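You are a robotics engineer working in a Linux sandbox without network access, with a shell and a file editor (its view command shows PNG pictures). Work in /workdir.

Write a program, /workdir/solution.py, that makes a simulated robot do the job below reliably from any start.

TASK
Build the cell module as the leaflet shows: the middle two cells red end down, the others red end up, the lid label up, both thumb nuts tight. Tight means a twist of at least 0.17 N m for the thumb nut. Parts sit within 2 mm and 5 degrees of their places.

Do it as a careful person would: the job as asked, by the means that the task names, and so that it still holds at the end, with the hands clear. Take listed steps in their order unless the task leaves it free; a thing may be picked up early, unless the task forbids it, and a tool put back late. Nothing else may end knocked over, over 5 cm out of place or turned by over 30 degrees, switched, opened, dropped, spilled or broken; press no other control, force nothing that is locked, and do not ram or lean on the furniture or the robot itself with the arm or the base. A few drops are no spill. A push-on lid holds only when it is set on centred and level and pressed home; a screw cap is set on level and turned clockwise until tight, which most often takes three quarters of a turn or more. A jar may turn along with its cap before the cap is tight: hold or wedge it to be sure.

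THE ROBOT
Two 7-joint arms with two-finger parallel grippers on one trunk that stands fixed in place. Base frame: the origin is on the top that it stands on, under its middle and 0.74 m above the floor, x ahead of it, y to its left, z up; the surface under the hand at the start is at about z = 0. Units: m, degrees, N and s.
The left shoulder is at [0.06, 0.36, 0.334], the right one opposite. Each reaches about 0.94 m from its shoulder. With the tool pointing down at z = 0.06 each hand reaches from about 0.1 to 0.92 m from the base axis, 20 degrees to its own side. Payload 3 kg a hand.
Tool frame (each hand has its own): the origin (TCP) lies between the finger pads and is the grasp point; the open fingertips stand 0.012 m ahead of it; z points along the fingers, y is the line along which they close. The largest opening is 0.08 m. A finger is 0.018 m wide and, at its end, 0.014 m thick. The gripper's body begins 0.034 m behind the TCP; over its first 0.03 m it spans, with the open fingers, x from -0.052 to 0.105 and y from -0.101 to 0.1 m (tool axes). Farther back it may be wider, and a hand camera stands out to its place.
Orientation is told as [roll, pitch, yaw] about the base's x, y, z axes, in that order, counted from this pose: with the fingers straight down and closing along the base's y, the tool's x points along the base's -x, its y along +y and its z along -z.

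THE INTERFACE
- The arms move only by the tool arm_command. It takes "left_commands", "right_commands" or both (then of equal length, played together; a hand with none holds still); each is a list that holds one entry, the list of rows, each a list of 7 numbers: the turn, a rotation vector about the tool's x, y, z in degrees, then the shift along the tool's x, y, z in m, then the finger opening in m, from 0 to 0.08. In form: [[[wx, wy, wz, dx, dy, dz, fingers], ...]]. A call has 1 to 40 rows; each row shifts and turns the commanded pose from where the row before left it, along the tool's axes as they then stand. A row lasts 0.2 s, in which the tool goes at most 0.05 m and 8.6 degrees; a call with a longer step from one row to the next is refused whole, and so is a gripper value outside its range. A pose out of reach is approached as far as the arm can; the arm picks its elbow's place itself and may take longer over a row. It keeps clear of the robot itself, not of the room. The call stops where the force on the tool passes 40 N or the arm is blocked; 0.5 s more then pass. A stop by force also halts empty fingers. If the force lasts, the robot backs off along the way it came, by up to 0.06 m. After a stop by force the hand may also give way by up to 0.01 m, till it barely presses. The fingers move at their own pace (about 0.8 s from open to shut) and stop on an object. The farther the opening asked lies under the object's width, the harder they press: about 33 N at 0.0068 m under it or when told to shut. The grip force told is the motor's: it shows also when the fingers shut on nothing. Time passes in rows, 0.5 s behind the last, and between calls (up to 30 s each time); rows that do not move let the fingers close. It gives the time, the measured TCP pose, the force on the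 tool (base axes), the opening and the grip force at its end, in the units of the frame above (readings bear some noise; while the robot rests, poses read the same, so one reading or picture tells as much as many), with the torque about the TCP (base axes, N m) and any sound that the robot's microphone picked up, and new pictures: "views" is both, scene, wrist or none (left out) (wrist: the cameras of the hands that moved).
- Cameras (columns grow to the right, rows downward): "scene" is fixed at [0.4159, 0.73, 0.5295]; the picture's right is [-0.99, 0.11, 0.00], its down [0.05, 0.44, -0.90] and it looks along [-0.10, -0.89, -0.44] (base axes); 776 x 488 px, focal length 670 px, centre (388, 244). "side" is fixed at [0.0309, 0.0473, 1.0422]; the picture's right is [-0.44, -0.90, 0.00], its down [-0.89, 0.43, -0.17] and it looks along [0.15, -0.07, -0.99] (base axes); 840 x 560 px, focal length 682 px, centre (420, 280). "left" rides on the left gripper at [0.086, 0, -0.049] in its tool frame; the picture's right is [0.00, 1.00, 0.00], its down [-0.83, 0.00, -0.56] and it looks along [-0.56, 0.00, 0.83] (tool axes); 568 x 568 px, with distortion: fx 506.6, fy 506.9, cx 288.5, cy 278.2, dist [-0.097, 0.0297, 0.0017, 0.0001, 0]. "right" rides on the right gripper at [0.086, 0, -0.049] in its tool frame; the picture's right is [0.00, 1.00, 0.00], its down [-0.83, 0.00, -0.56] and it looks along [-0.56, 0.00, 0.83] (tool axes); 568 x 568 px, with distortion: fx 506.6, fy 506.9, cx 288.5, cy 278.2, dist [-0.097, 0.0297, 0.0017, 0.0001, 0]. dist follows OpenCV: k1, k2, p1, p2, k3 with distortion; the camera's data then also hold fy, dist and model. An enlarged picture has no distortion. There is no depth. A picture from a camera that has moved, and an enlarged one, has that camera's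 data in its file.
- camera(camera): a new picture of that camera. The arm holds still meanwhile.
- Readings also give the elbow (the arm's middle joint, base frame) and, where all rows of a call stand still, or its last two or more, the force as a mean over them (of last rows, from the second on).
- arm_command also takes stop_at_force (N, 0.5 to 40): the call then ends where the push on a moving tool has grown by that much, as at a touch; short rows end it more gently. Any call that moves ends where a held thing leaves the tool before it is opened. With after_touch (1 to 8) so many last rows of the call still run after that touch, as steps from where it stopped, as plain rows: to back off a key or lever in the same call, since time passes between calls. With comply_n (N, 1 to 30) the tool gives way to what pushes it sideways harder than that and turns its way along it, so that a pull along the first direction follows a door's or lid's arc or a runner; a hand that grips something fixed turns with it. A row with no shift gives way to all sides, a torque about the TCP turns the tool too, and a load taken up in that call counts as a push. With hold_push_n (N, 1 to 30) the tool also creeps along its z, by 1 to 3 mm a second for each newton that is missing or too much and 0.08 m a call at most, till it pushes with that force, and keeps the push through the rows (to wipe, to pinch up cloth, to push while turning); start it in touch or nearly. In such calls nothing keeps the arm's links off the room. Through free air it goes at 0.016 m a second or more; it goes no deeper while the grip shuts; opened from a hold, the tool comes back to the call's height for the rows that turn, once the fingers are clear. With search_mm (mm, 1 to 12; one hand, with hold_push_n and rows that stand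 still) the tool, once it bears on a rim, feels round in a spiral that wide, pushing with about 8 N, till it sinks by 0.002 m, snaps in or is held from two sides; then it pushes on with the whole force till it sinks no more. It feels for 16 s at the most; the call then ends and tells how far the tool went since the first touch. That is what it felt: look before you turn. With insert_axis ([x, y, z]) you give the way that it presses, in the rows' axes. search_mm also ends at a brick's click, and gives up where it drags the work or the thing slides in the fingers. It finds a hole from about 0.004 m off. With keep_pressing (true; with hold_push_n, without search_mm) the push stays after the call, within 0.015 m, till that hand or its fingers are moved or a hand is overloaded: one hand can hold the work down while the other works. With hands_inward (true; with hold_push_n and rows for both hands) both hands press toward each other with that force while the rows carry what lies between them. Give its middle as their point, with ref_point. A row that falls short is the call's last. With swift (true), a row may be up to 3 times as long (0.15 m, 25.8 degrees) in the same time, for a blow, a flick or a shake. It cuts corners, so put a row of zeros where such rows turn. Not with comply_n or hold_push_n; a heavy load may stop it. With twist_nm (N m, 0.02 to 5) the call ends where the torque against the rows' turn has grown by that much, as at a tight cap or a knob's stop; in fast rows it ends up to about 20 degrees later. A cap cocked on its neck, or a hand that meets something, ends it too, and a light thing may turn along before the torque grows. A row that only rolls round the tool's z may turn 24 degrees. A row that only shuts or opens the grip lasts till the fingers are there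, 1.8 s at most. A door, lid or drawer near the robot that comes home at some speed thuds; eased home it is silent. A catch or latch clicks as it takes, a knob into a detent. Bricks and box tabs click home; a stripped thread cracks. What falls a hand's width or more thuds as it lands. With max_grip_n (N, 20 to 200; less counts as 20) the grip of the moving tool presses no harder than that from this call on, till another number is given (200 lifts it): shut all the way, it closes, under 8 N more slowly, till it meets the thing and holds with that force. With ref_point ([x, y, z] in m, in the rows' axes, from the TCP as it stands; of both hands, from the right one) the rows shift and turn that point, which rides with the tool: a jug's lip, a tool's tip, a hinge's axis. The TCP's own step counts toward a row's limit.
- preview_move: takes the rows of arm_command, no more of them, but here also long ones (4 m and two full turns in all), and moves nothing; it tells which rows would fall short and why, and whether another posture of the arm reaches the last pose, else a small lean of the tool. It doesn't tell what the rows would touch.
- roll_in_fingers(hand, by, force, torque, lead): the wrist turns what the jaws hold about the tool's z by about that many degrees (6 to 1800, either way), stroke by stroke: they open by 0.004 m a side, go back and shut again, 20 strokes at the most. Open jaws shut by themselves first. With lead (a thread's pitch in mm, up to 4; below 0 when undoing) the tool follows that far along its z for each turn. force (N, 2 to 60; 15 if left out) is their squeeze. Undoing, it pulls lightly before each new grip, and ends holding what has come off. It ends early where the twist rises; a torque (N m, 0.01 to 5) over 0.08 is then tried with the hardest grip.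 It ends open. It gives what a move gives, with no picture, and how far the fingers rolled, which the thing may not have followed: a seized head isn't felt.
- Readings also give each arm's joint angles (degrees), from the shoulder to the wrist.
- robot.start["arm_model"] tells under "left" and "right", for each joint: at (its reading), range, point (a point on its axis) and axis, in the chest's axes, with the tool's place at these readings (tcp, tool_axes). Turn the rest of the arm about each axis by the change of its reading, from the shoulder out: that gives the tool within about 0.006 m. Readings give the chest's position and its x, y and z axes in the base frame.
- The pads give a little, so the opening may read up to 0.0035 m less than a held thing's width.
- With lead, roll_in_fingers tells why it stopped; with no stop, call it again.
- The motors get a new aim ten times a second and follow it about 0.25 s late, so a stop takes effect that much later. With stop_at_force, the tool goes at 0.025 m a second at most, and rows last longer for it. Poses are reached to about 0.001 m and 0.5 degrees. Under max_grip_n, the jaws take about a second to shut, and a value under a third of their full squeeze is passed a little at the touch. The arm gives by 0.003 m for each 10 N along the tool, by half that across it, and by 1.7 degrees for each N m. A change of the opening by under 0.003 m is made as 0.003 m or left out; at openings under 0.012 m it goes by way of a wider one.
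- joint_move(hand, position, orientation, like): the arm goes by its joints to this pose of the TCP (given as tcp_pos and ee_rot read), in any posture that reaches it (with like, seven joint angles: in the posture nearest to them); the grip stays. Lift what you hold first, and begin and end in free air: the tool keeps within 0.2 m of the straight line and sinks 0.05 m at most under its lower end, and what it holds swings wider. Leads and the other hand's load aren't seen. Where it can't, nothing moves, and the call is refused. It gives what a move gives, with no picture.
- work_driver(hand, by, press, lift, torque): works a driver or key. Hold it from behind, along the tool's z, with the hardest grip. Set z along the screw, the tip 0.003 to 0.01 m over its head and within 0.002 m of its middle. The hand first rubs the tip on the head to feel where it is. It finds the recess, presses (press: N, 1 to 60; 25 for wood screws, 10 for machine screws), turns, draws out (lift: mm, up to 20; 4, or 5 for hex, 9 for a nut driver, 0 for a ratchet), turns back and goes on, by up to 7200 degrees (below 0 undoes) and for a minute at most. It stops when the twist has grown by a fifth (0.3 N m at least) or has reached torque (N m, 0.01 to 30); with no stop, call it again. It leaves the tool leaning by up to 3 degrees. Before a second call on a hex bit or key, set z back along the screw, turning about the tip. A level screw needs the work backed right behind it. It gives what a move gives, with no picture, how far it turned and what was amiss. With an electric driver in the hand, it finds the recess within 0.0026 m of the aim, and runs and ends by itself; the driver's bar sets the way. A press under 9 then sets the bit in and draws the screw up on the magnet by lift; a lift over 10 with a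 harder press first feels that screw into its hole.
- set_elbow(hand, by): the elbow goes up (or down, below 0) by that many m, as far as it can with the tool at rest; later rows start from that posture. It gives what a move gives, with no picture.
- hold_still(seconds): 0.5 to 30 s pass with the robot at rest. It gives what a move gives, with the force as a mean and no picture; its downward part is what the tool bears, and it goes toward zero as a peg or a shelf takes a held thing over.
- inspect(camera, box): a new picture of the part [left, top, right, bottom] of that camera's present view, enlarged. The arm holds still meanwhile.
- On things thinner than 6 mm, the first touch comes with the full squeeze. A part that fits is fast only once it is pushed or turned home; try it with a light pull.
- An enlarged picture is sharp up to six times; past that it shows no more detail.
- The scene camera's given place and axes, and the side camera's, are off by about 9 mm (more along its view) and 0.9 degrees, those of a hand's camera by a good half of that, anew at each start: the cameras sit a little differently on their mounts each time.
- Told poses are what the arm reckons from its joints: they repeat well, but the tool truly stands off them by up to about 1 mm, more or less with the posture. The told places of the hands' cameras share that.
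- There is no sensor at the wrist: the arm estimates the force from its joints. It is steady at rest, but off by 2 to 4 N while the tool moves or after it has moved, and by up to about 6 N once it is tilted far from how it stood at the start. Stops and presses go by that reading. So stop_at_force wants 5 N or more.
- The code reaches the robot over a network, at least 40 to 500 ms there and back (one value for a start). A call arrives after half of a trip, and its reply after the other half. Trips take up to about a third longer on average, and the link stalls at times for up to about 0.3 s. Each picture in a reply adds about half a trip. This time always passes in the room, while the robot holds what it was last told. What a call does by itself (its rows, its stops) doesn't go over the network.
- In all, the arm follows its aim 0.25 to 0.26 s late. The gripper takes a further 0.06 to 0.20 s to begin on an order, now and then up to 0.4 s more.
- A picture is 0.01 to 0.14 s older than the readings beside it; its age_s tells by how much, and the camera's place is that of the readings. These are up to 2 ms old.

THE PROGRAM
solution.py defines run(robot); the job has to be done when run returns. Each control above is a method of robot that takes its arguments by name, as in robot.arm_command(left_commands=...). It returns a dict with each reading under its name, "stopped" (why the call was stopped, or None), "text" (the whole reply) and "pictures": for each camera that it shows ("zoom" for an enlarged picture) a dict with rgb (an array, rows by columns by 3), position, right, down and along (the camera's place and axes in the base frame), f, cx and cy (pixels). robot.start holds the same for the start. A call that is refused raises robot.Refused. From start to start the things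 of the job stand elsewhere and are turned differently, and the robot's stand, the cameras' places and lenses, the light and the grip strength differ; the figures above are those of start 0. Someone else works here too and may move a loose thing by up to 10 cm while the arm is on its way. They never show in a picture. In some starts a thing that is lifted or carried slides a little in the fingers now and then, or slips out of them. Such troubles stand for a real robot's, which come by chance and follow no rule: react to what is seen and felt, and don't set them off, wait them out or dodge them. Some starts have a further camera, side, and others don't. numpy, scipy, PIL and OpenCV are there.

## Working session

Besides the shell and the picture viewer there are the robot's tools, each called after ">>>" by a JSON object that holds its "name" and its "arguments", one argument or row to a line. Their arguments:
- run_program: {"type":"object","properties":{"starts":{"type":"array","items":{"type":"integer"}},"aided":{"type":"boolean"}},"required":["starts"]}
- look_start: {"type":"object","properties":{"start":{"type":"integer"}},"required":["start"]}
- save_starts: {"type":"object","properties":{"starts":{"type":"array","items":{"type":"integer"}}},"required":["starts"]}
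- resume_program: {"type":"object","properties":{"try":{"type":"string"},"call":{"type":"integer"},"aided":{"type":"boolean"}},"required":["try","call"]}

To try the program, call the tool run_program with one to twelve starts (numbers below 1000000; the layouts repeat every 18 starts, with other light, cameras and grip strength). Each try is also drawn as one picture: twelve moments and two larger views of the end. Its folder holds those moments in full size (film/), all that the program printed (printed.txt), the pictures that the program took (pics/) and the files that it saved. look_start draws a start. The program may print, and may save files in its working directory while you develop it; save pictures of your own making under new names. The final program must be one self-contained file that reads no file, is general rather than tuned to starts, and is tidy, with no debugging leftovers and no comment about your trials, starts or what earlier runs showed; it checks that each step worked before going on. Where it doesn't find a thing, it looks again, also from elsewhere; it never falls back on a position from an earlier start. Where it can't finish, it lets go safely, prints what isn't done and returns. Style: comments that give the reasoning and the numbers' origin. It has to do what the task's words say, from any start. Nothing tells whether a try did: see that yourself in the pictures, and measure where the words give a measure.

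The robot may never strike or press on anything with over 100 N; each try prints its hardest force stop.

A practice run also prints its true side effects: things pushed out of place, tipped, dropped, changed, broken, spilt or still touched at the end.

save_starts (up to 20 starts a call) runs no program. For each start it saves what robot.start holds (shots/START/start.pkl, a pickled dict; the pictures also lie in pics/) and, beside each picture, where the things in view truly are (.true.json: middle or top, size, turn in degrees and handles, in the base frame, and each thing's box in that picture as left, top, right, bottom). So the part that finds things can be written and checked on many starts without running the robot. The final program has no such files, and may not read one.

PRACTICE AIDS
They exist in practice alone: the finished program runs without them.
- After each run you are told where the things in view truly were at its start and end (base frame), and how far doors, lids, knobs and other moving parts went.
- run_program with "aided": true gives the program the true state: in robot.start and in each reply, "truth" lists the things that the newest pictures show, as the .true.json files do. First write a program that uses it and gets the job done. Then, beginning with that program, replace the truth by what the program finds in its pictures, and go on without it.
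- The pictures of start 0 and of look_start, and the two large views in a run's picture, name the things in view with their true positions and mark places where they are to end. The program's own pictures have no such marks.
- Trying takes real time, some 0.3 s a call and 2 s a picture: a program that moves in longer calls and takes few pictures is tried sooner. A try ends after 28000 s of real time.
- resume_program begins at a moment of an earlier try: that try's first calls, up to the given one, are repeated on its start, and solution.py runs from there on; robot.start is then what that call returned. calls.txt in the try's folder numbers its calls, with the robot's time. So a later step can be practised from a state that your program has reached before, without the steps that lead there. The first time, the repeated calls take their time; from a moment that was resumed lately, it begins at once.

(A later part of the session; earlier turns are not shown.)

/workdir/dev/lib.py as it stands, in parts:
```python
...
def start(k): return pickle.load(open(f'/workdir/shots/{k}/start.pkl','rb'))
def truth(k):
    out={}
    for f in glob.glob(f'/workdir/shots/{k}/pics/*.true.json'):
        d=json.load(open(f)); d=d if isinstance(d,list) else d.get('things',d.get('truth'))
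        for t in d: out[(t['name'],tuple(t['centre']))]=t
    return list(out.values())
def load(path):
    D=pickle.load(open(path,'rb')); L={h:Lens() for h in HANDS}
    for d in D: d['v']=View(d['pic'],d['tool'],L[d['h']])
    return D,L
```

```bash
cd /workdir && cat src/p2_vision.py src/p3_rig.py dev/lib.py dev/build.sh dev/x_survey.py
```

```text
# ---------------------------------------------------------------- pictures

# Where a hand's camera should sit in the tool frame; the true mount is fitted as a correction to it.
MOUNT = pose((0.086, 0, -0.0488), Rotation.from_euler("xyz", [-34.2, 0, 90], degrees=True).as_matrix())


class Lens:
    """What is learnt about one hand's camera: its mount and the colour that it gives the table."""

    def __init__(self):
        self.fix = np.zeros(6)
        self.wood = None


class View:
    def __init__(self, picture, tool, lens):
        self.lens, self.rgb = lens, picture["rgb"]
        # The picture's axes are told more finely than the tool's.
        axes = Rotation.from_matrix(np.stack([picture[k] for k in ("right", "down", "along")], 1)).as_matrix()
        self.tool = pose(tool[:3, 3], axes @ MOUNT[:3, :3].T)
        self.matrix = np.array([[picture["f"], 0, picture["cx"]], [0, picture["fy"], picture["cy"]], [0, 0, 1]])
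        self.dist = np.array(picture["dist"], float)
        self.smooth = cv2.GaussianBlur(self.rgb.astype(np.float32), (0, 0), 0.8)

    def camera(self, fix=None):
        return self.tool @ MOUNT @ nudge(self.lens.fix if fix is None else fix)

    def project(self, points, fix=None):
        camera = self.camera(fix)
        seen = (points - camera[:3, 3]) @ camera[:3, :3]
        x, y = np.moveaxis(np.clip(seen[..., :2] / np.maximum(seen[..., 2:], 1e-3), -1, 1), -1, 0)
        k1, k2, p1, p2, k3 = self.dist
        r = x * x + y * y
        gain = 1 + r * (k1 + r * (k2 + r * k3))
        bent = np.stack([x * gain + 2 * p1 * x * y + p2 * (r + 2 * x * x),
                         y * gain + p1 * (r + 2 * y * y) + 2 * p2 * x * y], -1)
        return bent * np.diag(self.matrix)[:2] + self.matrix[:2, 2]

    def ground(self, pixels, height):
        """Where the rays through these pixels come down to a height."""
        flat = cv2.undistortPoints(np.reshape(pixels, (-1, 1, 2)).astype(float), self.matrix, self.dist)[:, 0]
        camera = self.camera()
        rays = np.c_[flat, np.ones(len(flat))] @ camera[:3, :3].T
        return camera[:3, 3] + rays * ((height - camera[2, 3]) / np.minimum(rays[:, 2:], -0.05))


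# ---------------------------------------------------------------- driving the robot

class Setback(Exception):
    """A step did not work out; the caller looks again and decides anew."""


class Rig:
    """The robot's controls in terms of poses. Each hand's commanded pose is tracked in aim."""

    def __init__(self, robot):
        self.robot, self.now = robot, robot.start
        self.arms = {hand: Arm(hand, robot.start) for hand in HANDS}
        self.aim = {hand: self.tool(hand) for hand in HANDS}
        self.opening = dict.fromkeys(HANDS, 0.08)

    def tool(self, hand):
        axes = Rotation.from_euler("xyz", self.now[hand + "_ee_rot"], degrees=True).as_matrix()
        return pose(self.now[hand + "_tcp_pos"], axes @ FINGERS_DOWN)

    def joints(self, hand):
        return self.arms[hand].joints(self.now[hand + "_joint angles"])

    def width(self, hand):
        return self.now[hand + "_opening"]

    def rest(self, seconds=0.5):
        self.now = self.robot.hold_still(seconds=seconds)

    def rows(self, hand, goals, speed):
        """Rows that lead straight from one goal to the next; a row lasts 0.2 s."""
        out, at = [], self.aim[hand]
        for goal in goals:
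            length, angle = apart(at, goal)
            count = int(max(1, np.ceil(length / (0.2 * speed)), np.ceil(angle / (8 * DEG))))
            twist = Rotation.from_matrix(at[:3, :3].T @ goal[:3, :3]).as_rotvec() / count
            shift, axes = (goal[:3, 3] - at[:3, 3]) / count, at[:3, :3]
            for _ in range(count):
                out.append([*twist / DEG, *axes.T @ shift, self.opening[hand]])
                axes = axes @ Rotation.from_rotvec(twist).as_matrix()
            at = goal
        return out

    def send(self, hand, rows, goal, **options):
        """Plays rows that end at goal, and returns why they were stopped, if they were."""
        rows = np.array(rows, float).tolist()
        for first in range(0, len(rows), 40):
            self.now = self.robot.arm_command(**{hand + "_commands": [rows[first:first + 40]]}, **options)
            if self.now["stopped"]:
                break
        length, angle = apart(self.tool(hand), goal)
        rebased = self.now["stopped"] or "commanded pose is now" in self.now["text"]
        self.aim[hand] = self.tool(hand) if rebased else goal
        if rebased and not self.now["stopped"] and (length > 0.003 or angle > 2 * DEG):
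            return "out of reach"
        return self.now["stopped"]

    def glide(self, hand, *goals, speed=0.15, settle=0, **options):
        rows = self.rows(hand, goals, speed) + [[0] * 6 + [self.opening[hand]]] * settle
        return self.send(hand, rows, goals[-1], **options)

    def can_glide(self, hand, *goals):
        reply = self.robot.preview_move(**{hand + "_commands": [np.array(self.rows(hand, goals, 0.15)).tolist()]})
        return "fall short" not in reply["text"]

    def grip(self, hand, opening, **options):
        self.opening[hand] = opening
        self.send(hand, [[0] * 6 + [opening]], self.aim[hand], **options)

    def swing(self, hand, path):
        """Moves by the joints through the postures of a path."""
        arm = self.arms[hand]
        for a, b in zip(path, path[1:]):
            # joint_move leaves the straight joint line if the tool strays or sags, so cut such moves up.
            for parts in range(1, 9):
                tcp = arm.frames(np.linspace(a, b, 8 * parts + 1))[-1][:, :3, 3]
                pieces = [tcp[8 * k:8 * k + 9] for k in range(parts)]
                if all(np.linalg.norm(p - np.linspace(p[0], p[-1], 9), axis=1).max() < 0.15
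                       and p[:, 2].min() > min(p[0, 2], p[-1, 2]) - 0.035 for p in pieces):
                    break
            for q in np.linspace(a, b, parts + 1)[1:]:
                goal = arm.frames(q)[-1]
                angles = Rotation.from_matrix(goal[:3, :3] @ FINGERS_DOWN).as_euler("xyz", degrees=True)
                try:
                    reply = self.robot.joint_move(hand=hand, position=goal[:3, 3].tolist(),
                                                  orientation=angles.tolist(), like=arm.reading(q).tolist())
                except self.robot.Refused as refusal:
                    raise Setback(f"a move was refused: {refusal}") from None
                self.now, self.aim[hand] = reply, goal
                if reply["stopped"]:
                    self.rest()
                    self.aim[hand] = self.tool(hand)
                    raise Setback(f"a move was stopped: {reply['stopped']}")
import glob
exec(compile(''.join(open(f).read() for f in sorted(glob.glob('/workdir/src/p*.py'))),'ALL','exec'))
import pickle,json,sys,time
def start(k): return pickle.load(open(f'/workdir/shots/{k}/start.pkl','rb'))
def truth(k):
    out={}
    for f in glob.glob(f'/workdir/shots/{k}/pics/*.true.json'):
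        d=json.load(open(f)); d=d if isinstance(d,list) else d.get('things',d.get('truth'))
        for t in d: out[(t['name'],tuple(t['centre']))]=t
    return list(out.values())
def load(path):
    D=pickle.load(open(path,'rb')); L={h:Lens() for h in HANDS}
    for d in D: d['v']=View(d['pic'],d['tool'],L[d['h']])
    return D,L
#!/bin/bash
cd /workdir; cat src/p*.py "$@" > solution.py; python3 -m py_compile solution.py && wc -l solution.py

import pickle,time
def leaflet_solid(t):
    F=pose(list(t['centre'][:2])+[0],turn(2,(t['yaw']+90)*DEG))@pose((-.0965,0,0),turn(1,36*DEG))
    return box((0,-.21,0),(.12,.21,.328),.008,F)
def run(robot):
    rig=Rig(robot); A=rig.arms; OT={'left':'right','right':'left'}; F=finger_spheres(.08); D=[]
    T=robot.start['truth']; seen={}
    c=np.vstack([(lambda s:np.c_[s[0],s[1]])(A[h].spheres(rig.joints(h),F)) for h in HANDS])
    walls=[box((max(.62,(c[:,0]+c[:,3]).max()+.02),-3,-1),(3,3,3)),box((-3,-3,-1),(3,min(-.51,(c[:,1]-c[:,3]).min()-.02),3))]
    furn=walls+[box((.35,-1,0),(1,1.5,.28))]
    def planner(h): return Planner(A[h],A[OT[h]],rig.joints(OT[h]),furn)
    def goq(h,q): rig.swing(h,planner(h).route(rig.joints(h),q,F,CLUTTER))
    def snap(h,tag):
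        rig.rest(); r=robot.camera(camera=h)
        D.append(dict(tag=tag,h=h,tool=rig.tool(h),pic=r['pictures'][h],truth=r['truth'],q={k:rig.joints(k) for k in HANDS},opening=rig.width(h)))
        for t in r['truth']: seen[(t['name'],round(t['centre'][0],2),round(t['centre'][1],2))]=t
    def go(h,W):
        r=planner(h).posture(W[None],F,[table()],rig.joints(h))
        if r is not None: goq(h,r[1]); return r[1]
    try:
        for h in HANDS:
            W=rig.tool(h); W[0,3]-=.05; W[2,3]=.4; rig.glide(h,W)
        spots={'right':(.38,-.33,.42),'left':(.37,.2,.42)}
        for h in('right','left'):
            q=planner(h).posture(tool_pose(spots[h],0)[None],F,[table()],rig.joints(h))[1]
            for a in(140,70,0,-70,-140):
                q[6]=a*DEG; goq(h,q); snap(h,'pan')
        T=list(seen.values())
        furn[2:]=[leaflet_solid([t for t in T if t['name']=='leaflet'][0])]
        if min(t['centre'][1] for t in T)<-.5: furn[1]=box((-3,-3,-1),(3,-.9,3))
        todo=[t for t in T if t['name'] in('battery cell','thumb nut','contact plate','module lid') and t['centre'][1]<.5]
        case=[t for t in T if t['name']=='cell case'][0]
        rng=np.random.default_rng(int(abs(case['centre'][0])*1000))
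        for h in('left','right'):
            goq(OT[h],np.array([0,-30,0,-100,0,70,45])*DEG)
            for a in(0,90,180,270):
                go(h,tool_pose((*case['centre'][:2],.19 if a%180 else .16),(case['yaw']+a)*DEG)) is not None and snap(h,'case')
            for t in list(todo):
                if h=='left' and rng.random()<.3 and t['centre'][1]<.2: continue
                slab=t['name'] in('contact plate','module lid')
                for lean,yw in itertools.product((0,20,40),rng.permutation(t['yaw']+np.arange(0,360,180 if slab else 30))):
                    if go(h,tool_pose((*t['centre'][:2],.14+lean*.0005),yw*DEG,lean*DEG)) is not None:
                        snap(h,t['name']); todo.remove(t); break
        print('left over',[(t['name'],t['centre']) for t in todo],'views',len(D),'clock',rig.now['clock'])
    finally:
        pickle.dump(D,open('data.pkl','wb'))
```

```bash
cd /workdir && cat dev/fit0.py dev/meas.py dev/t_reach.py tools_layout.py; python3 - <<'E'
import json,glob
f=sorted(glob.glob('/workdir/shots/0/pics/*.true.json'))
print(f)
print(open(f[-1]).read()[:1500])
E
```

```text
import sys; sys.path.insert(0,'dev')
from base import *
from scipy.optimize import least_squares
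from scipy.ndimage import map_coordinates
class V:
    def __init__(s,pic):
        s.rgb=pic['rgb']; s.p0=np.array(pic['position'],float)
        C=np.stack([pic['right'],pic['down'],pic['along']],1); u,_,vt=np.linalg.svd(C); s.C0=u@vt
        s.f=np.array([pic['f'],pic.get('fy',pic['f'])]); s.c=np.array([pic['cx'],pic['cy']]); s.d=pic.get('dist',np.zeros(5))
        s.img=cv2.GaussianBlur(s.rgb.astype(np.float32),(0,0),0.7)
        s.mount(np.zeros(6))
    def mount(s,m):
        s.C=s.C0@Rot.from_rotvec(m[:3]).as_matrix(); s.p=s.p0+s.C0@m[3:6]
    def project(s,P):
        q=(P-s.p)@s.C; x=q[...,0]/q[...,2]; y=q[...,1]/q[...,2]; k1,k2,p1,p2,k3=s.d
        r=x*x+y*y; g=1+r*(k1+r*(k2+r*k3))
        return np.stack([x*g+2*p1*x*y+p2*(r+2*x*x),y*g+p1*(r+2*y*y)+2*p2*x*y],-1)*s.f+s.c
    def search(s,uv,n,rng,pol):
        t=np.arange(-rng-1,rng+1.01,0.5); tg=np.stack([-n[:,1],n[:,0]],1)
        prof=0
        for a in(-1.5,0,1.5):
            pts=(uv+a*tg)[:,None]+t[None,:,None]*n[:,None]
            prof=prof+cv2.remap(s.img,pts[...,0].astype(np.float32)-PO,pts[...,1].astype(np.float32)-PO,cv2.INTER_LINEAR,borderMode=cv2.BORDER_REPLICATE)/3
        g=prof[:,2:]-prof[:,:-2]; t=t[1:-1]
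        m=np.linalg.norm(g,axis=2)/np.sqrt(prof[:,1:-1].mean(2)+10)
        m=np.where(pol[:,None]*g.sum(2)<0,0,m)
        k=np.argmax(m[:,1:-1]*np.exp(-.5*(t[1:-1]/(rng))**2),1)+1; i=np.arange(len(k))
        a,b,c=m[i,k-1],m[i,k],m[i,k+1]
        ok=(b>=a)&(b>=c)&(b>0.4)
        off=t[k]+0.25*(a-c)/np.minimum(a-2*b+c,-1e-6)
        h,w=s.rgb.shape[:2]
        ok&=(uv[:,0]>4)&(uv[:,0]<w-4)&(uv[:,1]>4)&(uv[:,1]<h-4)&~((uv[:,1]>420)&((uv[:,0]<130)|(uv[:,0]>440)))
        return np.where(ok,off,0),ok,b
PO=0.0
def seg(a,b,n):
    t=(np.arange(n)+.5)/n; a=np.array(a,float);b=np.array(b,float)
    return a+t[:,None]*(b-a),np.tile((b-a)/np.linalg.norm(b-a),(n,1))
def circ(c,r,n):
    a=np.arange(n)*2*np.pi/n; u=np.stack([np.cos(a),np.sin(a),0*a],1)
    return np.array(c)+r*u,np.stack([-u[:,1],u[:,0],0*a],1),u
def box(L,W,z0,z1,eye):
    out=[]; cs=[(L/2,-W/2),(L/2,W/2),(-L/2,W/2),(-L/2,-W/2)]; ns=[(1,0),(0,1),(-1,0),(0,-1)]
    vis=[np.dot(eye[:2]-np.array(cs[i]),ns[i])>0.0 for i in range(4)]
    cl=[np.dot(eye[:2]-np.array(cs[i]),ns[i])>0.02 for i in range(4)]
    for i in range(4):
        a,b=cs[i],cs[(i+1)%4]; n=20 if i%2 else 10
        P,T=seg((*a,z1),(*b,z1),n); out.append((P,T,np.full(n,cl[i] or not vis[i]),'top' if vis[i] else 'sil'))
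        P,T=seg((*a,z0),(*b,z0),n); out.append((P,T,np.full(n,cl[i]),'bot'))
        P,T=seg((*b,z0),(*b,z1),6); out.append((P,T,np.full(6,vis[i]!=vis[(i+1)%4] and (cl[i] or cl[(i+1)%4]) and z1-z0>.02),'vert'))
    return out
def cyl(c,r,z0,z1,eye,n,tag):
    d=eye[:2]-c; D=np.linalg.norm(d); a=np.arctan2(d[1],d[0]); b=np.arccos(min(1,r/D)); out=[]
    for sg in(-1,1):
        q=c+r*np.array([np.cos(a+sg*b),np.sin(a+sg*b)]); P,T=seg((*q,z0),(*q,z1),n); out.append((P,T,np.full(n,D>0.03),tag))
    return out
def case(d,eye):
    out=box(d['L'],d['W'],0,d['H'],eye)
    for i in(-1,0,1):
        for j in(-.5,.5):
            c=np.array([i*d['px'],j*d['py'],d['H']])
            P,T,u=circ(c,d['ro'],16); e=eye-P; e/=np.linalg.norm(e,axis=1)[:,None]
            out.append((P,T,(u*e).sum(1)>0.3,'rim'))
            P,T,u=circ(c-[0,0,d['ch']],d['ri'],16); out.append((P,T,(u*e).sum(1)<-0.2,'bore'))
    for sx in(-1,1):
        c=np.array([sx*d['post'],0])
        out+=cyl(c,d['rs'],d['H']+.003,d['zs']-.002,eye,8,'sleeve')+cyl(c,d['rp'],d['zs']+.006,d['zp']-.003,eye,8,'post')
        P,T,u=circ([*c,d['zs']],d['rs'],16); e=eye-P; e/=np.linalg.norm(e,axis=1)[:,None]; k=(u*e).sum(1)/np.linalg.norm(e[:,:2],axis=1)
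        out.append((P,T,(k>-0.6)&(k<0),'shoulder'))
        P,T,u=circ([*c,d['zp']],d['rt'],12); out.append((P,T,np.full(12,True),'tip'))
    return out
def slab(d,eye):
    out=box(d['L'],d['W'],0,d['H'],eye)
    for sx in(-1,1):
        P,T,u=circ([sx*d['post'],0,d['H']],d['rh'],16); out.append((P,T,np.full(16,True),'hole'))
    if 'lL' in d:
        cs=[(d['lL']/2,-d['lW']/2),(d['lL']/2,d['lW']/2),(-d['lL']/2,d['lW']/2),(-d['lL']/2,-d['lW']/2)]
        for i in range(4):
            P,T=seg((*cs[i],d['H']),(*cs[(i+1)%4],d['H']),10); out.append((P,T,np.full(10,True),'label'))
    if 'sL' in d:
      for k in(-1,0,1):
        cs=np.array([(d['sL']/2,-d['sW']/2),(d['sL']/2,d['sW']/2),(-d['sL']/2,d['sW']/2),(-d['sL']/2,-d['sW']/2)])+[k*d['sp'],0]
        for i in range(4):
            P,T=seg((*cs[i],d['H']),(*cs[(i+1)%4],d['H']),5); out.append((P,T,np.full(5,True),'strip'))
    return out
def nut(d,eye):
    out=[]
    P,T,u=circ([0,0,d['H']],d['r'],24); out.append((P,T,np.full(24,True),'top'))
    P,T,u=circ([0,0,d['H']],d['rh'],12); out.append((P,T,np.full(12,True),'hole'))
    P,T,u=circ([0,0,d['z0']],d['r'],24); e=eye-P; e/=np.linalg.norm(e,axis=1)[:,None]; out.append((P,T,(u*e).sum(1)>.25,'bot'))
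    return out
def cellup(d,eye):
    out=cyl(np.zeros(2),d['r'],.025,.065,eye,10,'side')
    P,T,u=circ([0,0,d['H']],d['rb'],16); out.append((P,T,np.full(16,True),'button'))
    P,T,u=circ([0,0,d['H']-d['c']],d['r'],24); e=eye-P; e/=np.linalg.norm(e,axis=1)[:,None]; out.append((P,T,(u*e).sum(1)<0,'far'))
    if 'zr' in d:
        P,T,u=circ([0,0,d['zr']],d['r'],24); e=eye-P; e/=np.linalg.norm(e,axis=1)[:,None]; out.append((P,T,(u*e).sum(1)>0.2,'band'))
    return out
def flat(o): return np.vstack([x[0] for x in o]),np.vstack([x[1] for x in o]),np.concatenate([x[2] for x in o]),np.concatenate([[x[3]]*len(x[0]) for x in o])
def Rz(a): return np.array([[np.cos(a),-np.sin(a),0],[np.sin(a),np.cos(a),0],[0,0,1]])
import sys; sys.path.insert(0,'dev')
import fit0
from fit0 import *
D=pickle.load(open('runs/003_start3/data.pkl','rb'))
mode=sys.argv[1]; fit0.PO=float(sys.argv[2])
Vs=[V(d['pic']) for d in D]
for v,d in zip(Vs,D):
    h=d['h']; R=rot_of(d['read'][h+'_ee_rot']); t=np.array(d['read'][h+'_tcp_pos'])
    Ct=Rot.from_euler('xyz',[-34.2,0,90],degrees=True).as_matrix()
    Rt=v.C0@Ct.T
    if mode=='pr': print(h,np.round((v.p0-t-Rt@[0.086,0,-0.04875])*1000,2),np.round(Rot.from_matrix(Rt@R.T).as_rotvec(degrees=True),2))
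    if mode=='tcp': v.p0=t+Rt@[0.086,0,-0.04875]
if mode=='pr': sys.exit()
dims=dict(case=dict(L=.116,W=.054,H=.0435,px=.025,py=.025,ro=.012,ri=.0108,ch=.0012,post=.049,rs=.0055,rp=.003,zs=.0735,zp=.103,rt=.0019),
  plate=dict(L=.116,W=.054,H=.008,post=.049,rh=.0035,sL=.016,sW=.044,sp=.025),lid=dict(L=.116,W=.054,H=.012,post=.049,rh=.0035,lL=.066,lW=.04),
  nut=dict(H=.013,r=.0123,rh=.0035,z0=.001),up=dict(r=.0105,H=.07,rb=.004,c=.0015,zr=.062),dn=dict(r=.0105,H=.07,rb=.0085,c=.0015))
fn=dict(case=case,plate=slab,lid=slab,nut=nut,up=cellup,dn=cellup)
objs=[('case',[.285,-.055,0,-91],list(range(11))+list(range(17,23))),('plate',[.21,-.252,0,65],[12,13,9,10]),('lid',[.358,-.243,0,76],[11,14,15,16,9]),
 ('nut',[.279,.093,0,0],[23,24,25,0,6,17,22]),('nut',[.429,.0115,0,0],[0,1,6,17,18,22,23]),('up',[.308,.225,.006,0],[26,27,28]),('up',[.358,.219,.006,0],[26,27,28]),('dn',[.302,.176,.006,0],[24,26,27,28]),('dn',[.364,.269,.006,0],[26,27,28])]
def unpack(x,free):
    m={'left':x[:6],'right':x[6:12]}; poses=x[12:12+4*len(objs)].reshape(-1,4); dd={k:dict(v) for k,v in dims.items()}
    for (k,n),val in zip(free,x[12+4*len(objs):]): dd[k][n]=val
    return m,poses,dd
x=np.concatenate([np.zeros(12)]+[[o[1][0],o[1][1],o[1][2],np.radians(o[1][3])] for o in objs]); x0=x.copy()
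free=[]
def pts(k,pose,dd,v):
    R=Rz(pose[3]); eye=R.T@(v.p-pose[:3]); P,T,vis,tag=flat(fn[k](dd[k],eye)); return P@R.T+pose[:3],T@R.T,vis,tag
for it,rng in enumerate([22,16,12,8,8,6,6,4,4,3,3,2.5,2,2,2]):
    if it==9:
        free=[(k,n) for k in dims for n in dims[k]]; x=np.concatenate([x,[dims[k][n] for k,n in free]]); x0=np.concatenate([x0,[dims[k][n] for k,n in free]])
    m,poses,dd=unpack(x,free); obs=[]
    for oi,(k,_,vs) in enumerate(objs):
        for vi in vs:
            v=Vs[vi]; v.mount(m[D[vi]['h']]); P,T,vis,tag=pts(k,poses[oi],dd,v)
            if it<3: vis=vis&np.isin(tag,['sil','bot','vert'])&(k in('case','plate','lid'))
            uv=v.project(P); t=v.project(P+T*1e-4)-uv; t/=np.linalg.norm(t,axis=1)[:,None]; n=np.stack([t[:,1],-t[:,0]],1)
            off,ok,st=v.search(uv,n,rng,np.zeros(len(uv))); ok&=vis
            obs.append((oi,vi,ok,(uv+off[:,None]*n)[ok],n[ok],tag[ok]))
    def res(x,prior=True):
        m,poses,dd=unpack(x,free); out=[]
        for v,d in zip(Vs,D): v.mount(m[d['h']])
        for oi,vi,ok,q,n,tag in obs:
            P=pts(objs[oi][0],poses[oi],dd,Vs[vi])[0][ok]; out.append(((Vs[vi].project(P)-q)*n).sum(1))
        if not prior: return out
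        return np.concatenate(out+[(x-x0)*100,(poses[1:,2]-poses[0,2]-x0[18:12+4*len(objs):4])*1e4])
    J=None
    for k in range(3):
        r=res(x)
        if J is None: J=np.stack([(res(x+1e-6*np.eye(len(x))[i])-r)/1e-6 for i in range(len(x))],1)
        w=1/np.sqrt(1+(r/max(.4,rng/6))**2); w[-len(x)-len(objs)+1:]=1
        x=x-np.linalg.lstsq(J*w[:,None],r*w,rcond=None)[0]
    r=np.concatenate(res(x,False)); print(it,len(r),np.median(abs(r)))
m,poses,dd=unpack(x,free)
for vi in list(range(11))+list(range(17,23)):
    v=Vs[vi]; v.mount(m[D[vi]['h']]); y=poses[0].copy()
    for rng in(6,4,3,2,2):
        P,T,vis,tag=pts('case',y,dd,v); uv=v.project(P); t=v.project(P+T*1e-4)-uv; t/=np.linalg.norm(t,axis=1)[:,None]; n=np.stack([t[:,1],-t[:,0]],1)
        off,ok,st=v.search(uv,n,rng,np.zeros(len(uv))); ok&=vis; q=(uv+off[:,None]*n)[ok]
        so=least_squares(lambda y:((v.project(pts('case',y,dd,v)[0][ok])-q)*n[ok]).sum(1),y,loss='cauchy',f_scale=.4,x_scale=[1e-3,1e-3,1e-3,1e-2]); y=so.x
    print(vi,np.round((y-poses[0])[:3]*1000,2),np.round(np.degrees(y[3]-poses[0][3]),2),round(np.median(abs(so.fun)),2),ok.sum())
for h in m: print(h,np.round(np.degrees(m[h][:3]),2),np.round(m[h][3:]*1000,2))
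for o,p in zip(objs,poses): print(o[0],o[1],np.round(p[:3]*1000,2),np.round(np.degrees(p[3]),2))
for k in dd: print(k,{n:round(float(v)*1000,2) for n,v in dd[k].items()})
rs=res(x,False)
print([ (o[1],round(float(np.median(abs(r))),2)) for o,r in zip(obs,rs) if o[0]==0])
pickle.dump((m,poses,dd),open('dev/meas.pkl','wb'))
ims=[]
for vi in(1,3,20,12,15,26):
    v=Vs[vi]; im=cv2.resize((255*(v.rgb[:,:,::-1]/255.)**.6).astype(np.uint8),None,fx=2,fy=2)
    for oi,(k,_,vs) in enumerate(objs):
        if vi in vs:
            P,T,vis,tag=pts(k,poses[oi],dd,v)
            for u in v.project(P)[vis]: cv2.circle(im,tuple(np.round((u-fit0.PO)*2+.5).astype(int)),1,(0,255,255),-1)
    ims.append(im[150:850,220:920])
cv2.imwrite('v/a.jpg',np.vstack([np.hstack(ims[:3]),np.hstack(ims[3:])]))
exec(open('dev/lib.py').read())
WALL={0:-.62,1:-.62,2:-.62,3:-.62,4:-.67,5:-.62,6:-.58,7:-.75,8:-.62,9:-.66,10:-.53,11:-.62,12:-.68,13:-.65,14:-.62,15:-.62,16:-.63,17:-1.05}
def leaflet_solid(t):
    F=pose(t['centre'][:2]+[0],turn(2,(t['yaw']+90)*DEG))@pose((-.0965,0,0),turn(1,36*DEG))
    return box((0,-.21,0),(.12,.21,.328),.008,F)
def solids_of(t):
    F=pose(t['centre'],turn(2,t['yaw']*DEG)); n=t['name']
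    if n=='cell case': return [box((-.058,-.027,-.051),(.058,.027,-.0075),.002,F)]+[box((x,0,-.01),(x,0,.048),.007,F) for x in(-.049,.049)]
    if n=='battery cell' and t['size'][2]>.05: return [box((0,0,-.03),(0,0,.029),.0125,F)]
    return [box(-np.array(t['size'])/2,np.array(t['size'])/2,.002,F)]
def furn(k):
    T=truth(k)
    return [leaflet_solid([t for t in T if t['name']=='leaflet'][0]),box((.68,-3,-1),(3,3,3),.015),box((-3,-3,-1),(3,WALL[k],3),.015)]
def park(h): return np.array([0,-30,0,-100,0,70,45])*DEG
def parks(h): return [park(h)]+[np.array([a*(1 if h=='right' else -1),-3,0,-35,0,90,45])*DEG for a in(0,30,60,90,-30,-60)]
def line(work,top):
    n=int((top-work[2,3])/.04)+2
    return np.array([raised(work,d) for d in np.linspace(top-work[2,3],0,n)])
if __name__=='__main__':
  for k in range(18):
    s=start(k); T=truth(k); A={h:Arm(h,s) for h in HANDS}; t0=time.time(); out=[]
    PP={h:[Planner(A[h],A[o],q,furn(k)) for q in parks(o)] for h,o in(HANDS,HANDS[::-1])}
    for t in T:
        n=t['name']
        if n in('leaflet','cell block'): continue
        sol=[table()]+[x for u in T if u is not t and u['name']!='leaflet' for x in solids_of(u)]
        x,y,z=t['centre']; res=''
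        if n=='battery cell': yaws=np.arange(0,360,20); z=z+.028; o=.04; pts=[(x,y,z)]
        elif n=='thumb nut': yaws=np.arange(0,360,20); z=.0135; o=.045; pts=[(x,y,z)]
        elif n=='cell case': yaws=t['yaw']+np.array([0,180]); o=.03; pts=[(x+d*np.cos(t['yaw']*DEG),y+d*np.sin(t['yaw']*DEG),.088) for d in(-.049,.049)]
        else: yaws=t['yaw']+np.array([0,180]); o=.075; pts=[(x,y,.0135)]
        if n in('contact plate','module lid'): pts=[(x+d*np.cos(t['yaw']*DEG),y+d*np.sin(t['yaw']*DEG),.0135) for d in(0,-.02,.02,-.035,.035)]; o=.068
        def test(P,p,lean):
            F=finger_spheres(o)
            for yw in yaws:
                W=tool_pose(np.add(p,(0,0,abs(lean)*.0001)),yw*DEG,lean*DEG); L=line(W,.19 if n in('battery cell','cell case') else .14)
                if P.hand_gap(L,F,sol).min()>=0 and P.posture(L,F,sol,park(h)) is not None: return True
        for h in HANDS:
            got='--'
            for lean,ip in itertools.product((0,10,-10,20,-20,30,40,50,60),range(7)):
                if z<.03 and abs(lean)>25: break
                P=PP[h][ip]
                if n=='cell case': ok=all(test(P,p,lean) for p in pts); j=0
                else: j=next((j for j,p in enumerate(pts) if test(P,p,lean)),None); ok=j is not None
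                if ok: got=str(lean)+('p%d'%ip if ip else '')+('o%d'%j if j else ''); break
            res+=h[0].upper()+got
        if res=='L0R0': continue
        out.append('%s(%d,%d)%s'%({'battery cell':'c','thumb nut':'n','cell case':'CASE','contact plate':'P','module lid':'LID'}[n],x*100,y*100,res))
    print(k,' '.join(sorted(out)),'%.0fs'%(time.time()-t0),flush=True)
import pickle, json, glob, os, sys
import numpy as np, cv2
for s in range(18):
    st=pickle.load(open(f'shots/{s}/start.pkl','rb'))
    th={}
    for f in glob.glob(f'shots/{s}/pics/*.true.json'):
        for t in json.load(open(f))['things']:
            th[(t['name'],tuple(t['centre']))]=t
    print('=== start',s, list(st['pictures']), 'L',st['left_tcp_pos'],st['left_ee_rot'],'R',st['right_tcp_pos'],st['right_ee_rot'], 'chest', st['chest position'], 'sh', st['arm_model']['left']['point'][0], st['arm_model']['right']['point'][0])
    for c in ('scene','side'):
        if c in st['pictures']:
            p=st['pictures'][c]; print('   ',c,p['position'],p['along'],p['f'],p['rgb'].shape)
    for k in sorted(th):
        t=th[k]; print('  ',t['name'],t['centre'],t['size'],t['yaw'],t['tilt'],t['foot_top_z'], {a:b for a,b in t.items() if a not in('name','centre','size','yaw','tilt','foot_top_z','box')})
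['/workdir/shots/0/pics/000_left.true.json', '/workdir/shots/0/pics/000_right.true.json', '/workdir/shots/0/pics/000_scene.true.json', '/workdir/shots/0/pics/000_side.true.json']
{"time_s": 0.0, "things": [{"name": "cell case", "centre": [0.132, -0.04, 0.051], "size": [0.116, 0.054, 0.103], "yaw": 8.0, "tilt": 0, "foot_top_z": [0.0, 0.103], "box": [411, 259, 485, 340]}, {"name": "battery cell", "centre": [0.066, 0.198, 0.035], "size": [0.021, 0.021, 0.07], "yaw": 142.0, "tilt": 0, "foot_top_z": [0.0, 0.07], "box": [310, 405, 331, 421]}, {"name": "battery cell", "centre": [0.206, 0.134, 0.041], "size": [0.021, 0.021, 0.07], "yaw": -79.0, "tilt": 0, "foot_top_z": [0.006, 0.076], "box": [310, 297, 330, 316]}, {"name": "battery cell", "centre": [0.245, 0.192, 0.041], "size": [0.021, 0.021, 0.07], "yaw": -79.0, "tilt": 180, "foot_top_z": [0.006, 0.076], "box": [262, 290, 284, 309]}, {"name": "battery cell", "centre": [0.215, 0.084, 0.041], "size": [0.021, 0.021, 0.07], "yaw": -79.0, "tilt": 180, "foot_top_z": [0.006, 0.076], "box": [338, 276, 357, 296]}, {"name": "battery cell", "centre": [0.255, 0.143, 0.041], "size": [0.021, 0.021, 0.07], "yaw": -79.0, "tilt": 0, "foot_top_z": [0.006, 0.076], "box": [290, 269, 311, 290]}, {"name": "battery cell", "centre": [0.256, -0.024, 0.035], "size": [0.021, 0.021, 0.07], "yaw": 134.0, "tilt": 0, "foot_top_z": [0.0, 0.07], "box": [394, 220, 410, 244]}, {"name": "contact plate", "centre": [0.136, -0.18, 0.004], "size": [0.116, 0.054, 0.008], "yaw": -8.0, "tilt": 0, "foot_top_z": [0.0, 0.008], "box": [499, 222, 557, 303]}, {"name": "module lid", "centre": [0.259, -0.279, 0.006], "size": [0.116, 0.054, 0.012], "yaw": -1
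```

View /workdir/start0/pics/000_scene.png

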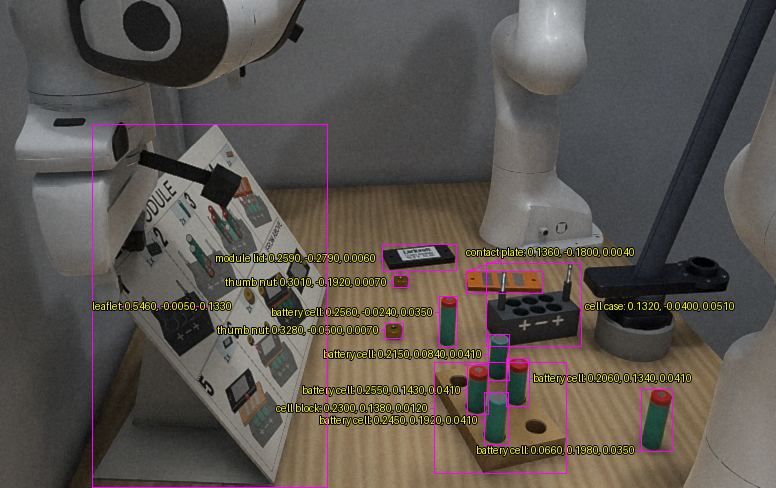

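View /workdir/start0/pics/000_side.png

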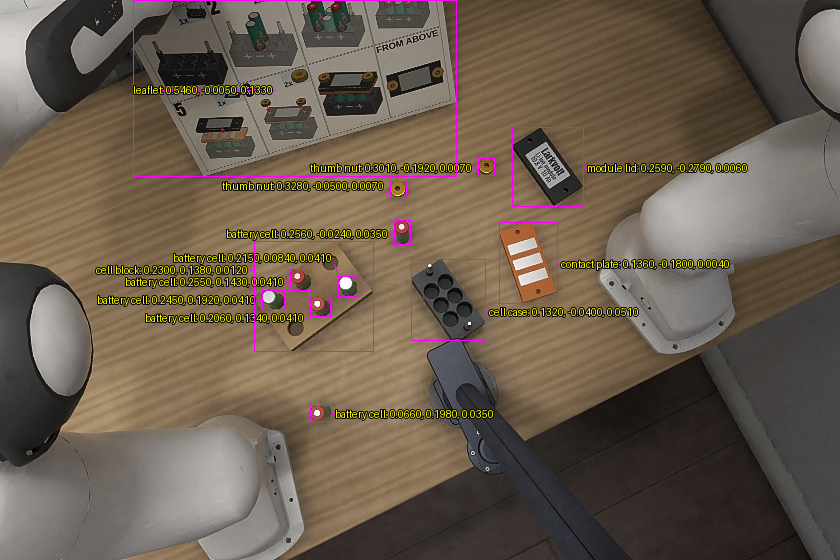

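```bash
cd /workdir && cat > dev/show.py <<'E'
exec(open('dev/lib.py').read())
def mont(ims,cols=5,s=1.0,name='v/m.png'):
    ims=[cv2.resize(np.ascontiguousarray(i),None,fx=s,fy=s,interpolation=cv2.INTER_AREA) for i in ims]
    while len(ims)%cols: ims.append(ims[0]*0)
    cv2.imwrite(name,np.vstack([np.hstack(ims[i:i+cols]) for i in range(0,len(ims),cols)])[:,:,::-1])
if __name__=='__main__':
    D,L=load(sys.argv[1]); idx=eval(sys.argv[2]); mont([D[i]['v'].rgb for i in idx],int(sys.argv[3]),float(sys.argv[4]))
    print([(i,D[i]['tag'],D[i]['h']) for i in idx])
E
rm -f v/m.png; python3 dev/show.py runs/009_start7/data.pkl "range(10)" 5 0.68; python3 - <<'E'
exec(open('/workdir/dev/lib.py').read())
for k in range(18):
    s=start(k); T=truth(k)
    l=[t for t in T if t['name']=='leaflet'][0]; c=[t for t in T if t['name']=='cell case'][0]
    print(k,list(s['pictures']),'leaf',l['centre'],l['yaw'],l['size'],'case',c['centre'][:2],c['yaw'],'L',np.round(s['left_tcp_pos'],2),'R',np.round(s['right_tcp_pos'],2))
E
```

```text
[(0, 'pan', 'right'), (1, 'pan', 'right'), (2, 'pan', 'right'), (3, 'pan', 'right'), (4, 'pan', 'right'), (5, 'pan', 'left'), (6, 'pan', 'left'), (7, 'pan', 'left'), (8, 'pan', 'left'), (9, 'pan', 'left')]
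0 ['scene', 'right', 'left', 'side'] leaf [0.546, -0.005, 0.133] -99.0 [0.42, 0.193, 0.265] case [0.132, -0.04] 8.0 L [0.6  0.2  0.26] R [ 0.55 -0.35  0.31]
1 ['scene', 'right', 'left', 'side'] leaf [0.558, 0.021, 0.133] -95.0 [0.42, 0.193, 0.265] case [0.233, 0.019] 60.0 L [0.48 0.34 0.33] R [ 0.57 -0.02  0.26]
2 ['scene', 'right', 'left', 'side'] leaf [0.588, -0.049, 0.133] -101.0 [0.42, 0.193, 0.265] case [0.141, 0.173] 55.0 L [0.47 0.27 0.35] R [ 0.58 -0.14  0.29]
3 ['scene', 'right', 'left', 'side'] leaf [0.59, -0.085, 0.133] -89.0 [0.42, 0.193, 0.265] case [0.285, -0.055] -91.0 L [0.53 0.33 0.26] R [ 0.54 -0.16  0.29]
4 ['scene', 'right', 'left', 'side'] leaf [0.528, 0.005, 0.133] -88.0 [0.42, 0.193, 0.265] case [0.15, -0.065] -179.0 L [0.51 0.24 0.28] R [ 0.52 -0.23  0.32]
5 ['scene', 'right', 'left', 'side'] leaf [0.59, 0.0, 0.133] -95.0 [0.42, 0.193, 0.265] case [0.205, 0.005] -18.0 L [0.59 0.22 0.31] R [ 0.58 -0.18  0.33]
6 ['scene', 'right', 'left', 'side'] leaf [0.519, -0.081, 0.133] -89.0 [0.42, 0.193, 0.265] case [0.245, 0.082] -86.0 L [0.44 0.36 0.33] R [ 0.55 -0.11  0.27]
7 ['scene', 'right', 'left', 'side'] leaf [0.559, -0.225, 0.133] -83.0 [0.42, 0.193, 0.265] case [0.185, -0.081] -38.0 L [0.56 0.04 0.31] R [ 0.51 -0.43  0.36]
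8 ['scene', 'right', 'left', 'side'] leaf [0.61, 0.048, 0.133] -90.0 [0.42, 0.193, 0.265] case [0.269, -0.01] 0.0 L [0.53 0.3  0.32] R [ 0.5  -0.15  0.26]
9 ['scene', 'right', 'left', 'side'] leaf [0.596, -0.021, 0.133] -99.0 [0.42, 0.193, 0.265] case [0.128, 0.085] -72.0 L [0.63 0.28 0.29] R [ 0.47 -0.12  0.26]
10 ['scene', 'right', 'left', 'side'] leaf [0.55, 0.057, 0.133] -95.0 [0.42, 0.193, 0.265] case [0.191, 0.069] -26.0 L [0.45 0.39 0.35] R [ 0.58 -0.    0.28]
11 ['scene', 'right', 'left', 'side'] leaf [0.592, -0.008, 0.133] -97.0 [0.42, 0.193, 0.265] case [0.174, -0.067] 115.0 L [0.61 0.25 0.32] R [ 0.5  -0.27  0.31]
12 ['scene', 'right', 'left', 'side'] leaf [0.546, -0.013, 0.133] -86.0 [0.42, 0.193, 0.265] case [0.1, 0.119] 11.0 L [0.54 0.4  0.28] R [ 0.57 -0.36  0.28]
13 ['scene', 'right', 'left', 'side'] leaf [0.571, -0.085, 0.133] -93.0 [0.42, 0.193, 0.265] case [0.222, -0.132] -78.0 L [0.56 0.16 0.33] R [ 0.51 -0.21  0.27]
14 ['scene', 'right', 'left', 'side'] leaf [0.582, 0.107, 0.133] -87.0 [0.42, 0.193, 0.265] case [0.221, -0.041] -25.0 L [0.55 0.25 0.3 ] R [ 0.49 -0.26  0.26]
15 ['scene', 'right', 'left', 'side'] leaf [0.542, 0.061, 0.133] -89.0 [0.42, 0.193, 0.265] case [0.121, 0.099] 83.0 L [0.49 0.28 0.3 ] R [ 0.65 -0.17  0.34]
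16 ['scene', 'right', 'left', 'side'] leaf [0.591, -0.017, 0.133] -91.0 [0.42, 0.193, 0.265] case [0.127, 0.056] 80.0 L [0.56 0.34 0.33] R [ 0.52 -0.21  0.35]
17 ['scene', 'right', 'left', 'side'] leaf [0.524, -0.526, 0.133] -94.0 [0.42, 0.193, 0.265] case [0.336, -0.642] -104.0 L [ 0.62 -0.01  0.32] R [ 0.35 -0.52  0.3 ]
```

View /workdir/v/m.png

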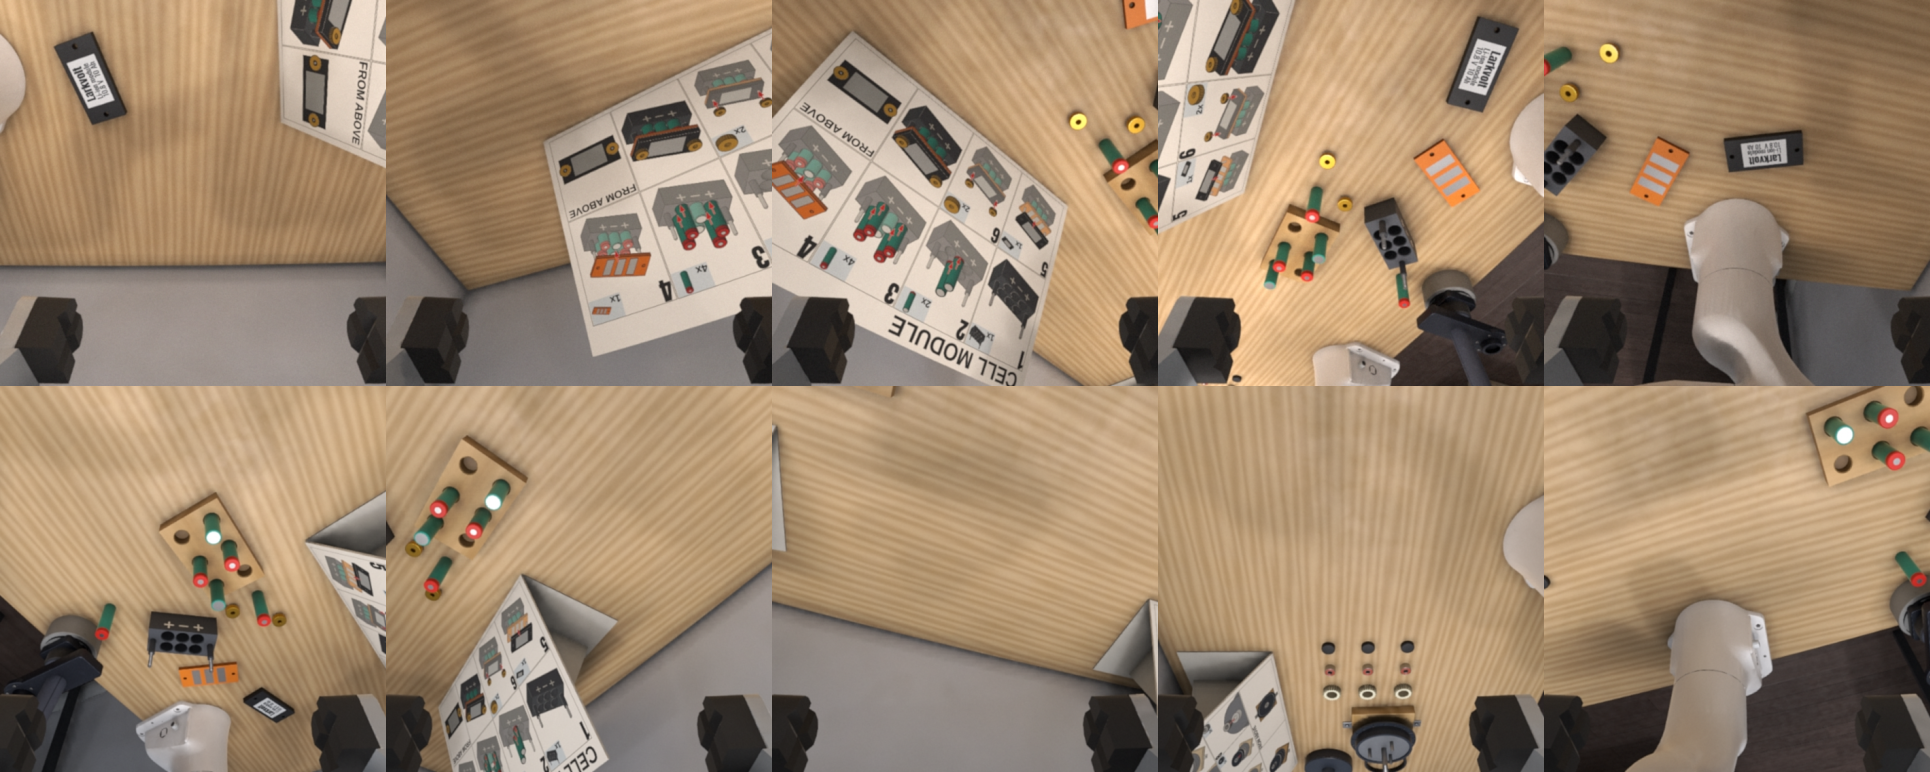

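```bash
cd /workdir && ls runs/007_start3 && cat runs/007_start3/calls.txt | cut -c1-200 | head -30; cat runs/007_start3/printed.txt | cut -c1-220 | head -20; ls runs/*/*.py 2>/dev/null
```

```text
calls.txt
film
film.png
pics
printed.txt
solution.py
1 1.6 s arm_command
2 3.2 s arm_command
3 5.7 s arm_command
4 8.6 s arm_command
5 10.5 s arm_command
6 12.4 s arm_command
7 14.2 s arm_command
8 16.7 s arm_command
9 18.4 s arm_command
10 19.8 s arm_command
11 21.4 s arm_command
12 23.0 s arm_command
13 24.9 s arm_command
14 26.7 s arm_command
15 28.3 s arm_command
16 31.3 s arm_command
17 33.2 s arm_command
18 35.0 s arm_command
19 36.8 s arm_command
20 39.4 s arm_command
21 41.1 s arm_command
22 42.6 s arm_command
23 44.1 s arm_command
24 45.7 s arm_command
25 47.7 s arm_command
26 49.0 s arm_command
27 50.3 s arm_command
28 53.2 s arm_command
29 55.5 s arm_command
30 57.4 s arm_command
nut [0.285, -0.005, 0.106] 55.0 case [0.285, -0.054] -90.0 rel 145.0
turn z 0.1125 yaw -179.5 F [-1.1, 3.8, 1.0] Tz -0.09 o 0.0239 21.2 nut [0.288, -0.005, 0.106] -80.0 case [0.286, -0.054] -92.0 rel 12.0 
turn z 0.1112 yaw -179.9 F [-1.1, -0.1, 0.5] Tz -0.32 o 0.0242 16.6 nut [0.285, -0.007, 0.105] 10.0 case [0.284, -0.056] -91.0 rel 101.0 
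turn z 0.1104 yaw -179.8 F [-1.1, 0.6, 0.3] Tz -0.3 o 0.0242 17.0 nut [0.286, -0.006, 0.104] 101.0 case [0.285, -0.055] -91.0 rel 192.0 
turn z 0.1092 yaw -179.9 F [0.3, 1.7, 3.4] Tz -0.14 o 0.0242 17.1 nut [0.286, -0.006, 0.104] -169.0 case [0.285, -0.055] -92.0 rel 283.0 
turn z 0.1077 yaw -179.8 F [-0.3, -0.2, -0.3] Tz -0.21 o 0.0242 17.2 nut [0.286, -0.006, 0.103] -79.0 case [0.285, -0.055] -91.0 rel 12.0 
turn z 0.1065 yaw -179.9 F [0.8, 1.3, 0.1] Tz -0.02 o 0.0242 16.8 nut [0.286, -0.006, 0.102] 11.0 case [0.285, -0.055] -92.0 rel 103.0 
turn z 0.105 yaw -179.8 F [-0.8, 0.8, 1.2] Tz -0.26 o 0.0239 20.9 nut [0.286, -0.007, 0.101] 101.0 case [0.285, -0.055] -91.0 rel 192.0 
shut z 0.105 yaw 90.3 F [-0.1, 1.0, 0.6] Tz -0.35 o 0.0239 20.7  
turn z 0.1049 yaw 67.9 F [-0.3, 0.9, 0.4] Tz -0.22 o 0.0239 21.1 nut [0.286, -0.006, 0.101] 79.0 case [0.285, -0.055] -91.0 rel 170.0 
turn z 0.1048 yaw 45.1 F [0.0, 1.5, -0.4] Tz -0.24 o 0.0239 21.0 nut [0.286, -0.006, 0.101] 56.0 case [0.285, -0.055] -91.0 rel 147.0 
turn z 0.1048 yaw 22.9 F [-1.5, 0.3, -0.4] Tz -0.42 o 0.0239 21.0 nut [0.286, -0.006, 0.101] 33.0 case [0.285, -0.055] -91.0 rel 124.0 
turn z 0.1047 yaw 0.5 F [0.7, 0.4, -0.3] Tz -0.27 o 0.0239 20.8 nut [0.286, -0.006, 0.101] 11.0 case [0.285, -0.055] -91.0 rel 102.0 
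turn z 0.1047 yaw -22.3 F [1.2, 0.5, -0.6] Tz -0.25 o 0.0239 20.8 nut [0.286, -0.006, 0.101] -12.0 case [0.285, -0.055] -91.0 rel 79.0 
turn z 0.1046 yaw -44.6 F [-1.2, 0.8, -0.6] Tz -0.24 o 0.0239 21.5 nut [0.286, -0.006, 0.101] -34.0 case [0.285, -0.055] -91.0 rel 57.0 
turn z 0.1045 yaw -67.1 F [-0.5, 1.1, 0.5] Tz -0.15 o 0.0239 21.0 nut [0.286, -0.006, 0.101] -57.0 case [0.285, -0.055] -91.0 rel 34.0 
turn z 0.1045 yaw -89.8 F [-1.6, 0.9, 0.4] Tz -0.11 o 0.0239 20.6 nut [0.286, -0.006, 0.101] -79.0 case [0.285, -0.055] -92.0 rel 13.0 
turn z 0.1045 yaw -112.1 F [0.6, 0.0, 0.8] Tz -0.35 o 0.0239 21.6 nut [0.286, -0.006, 0.101] -102.0 case [0.285, -0.055] -91.0 rel 349.0 
turn z 0.1046 yaw -134.6 F [-0.5, 1.2, 0.5] Tz -0.11 o 0.0239 20.7 nut [0.287, -0.006, 0.101] -124.0 case [0.285, -0.055] -92.0 rel 328.0 
turn z 0.1047 yaw -157.4 F [-1.3, 2.2, -1.5] Tz -0.33 o 0.0239 21.2 nut [0.287, -0.006, 0.101] -147.0 case [0.285, -0.055] -92.0 rel 305.0 
runs/002_start0/solution.py
runs/003_start3/solution.py
runs/004_start3/solution.py
runs/005_start3/solution.py
runs/006_start3/solution.py
runs/007_start3/solution.py
runs/008_start11/solution.py
runs/009_start0/solution.py
runs/009_start1/solution.py
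runs/009_start10/solution.py
runs/009_start17/solution.py
runs/009_start7/solution.py
runs/009_start8/solution.py
```

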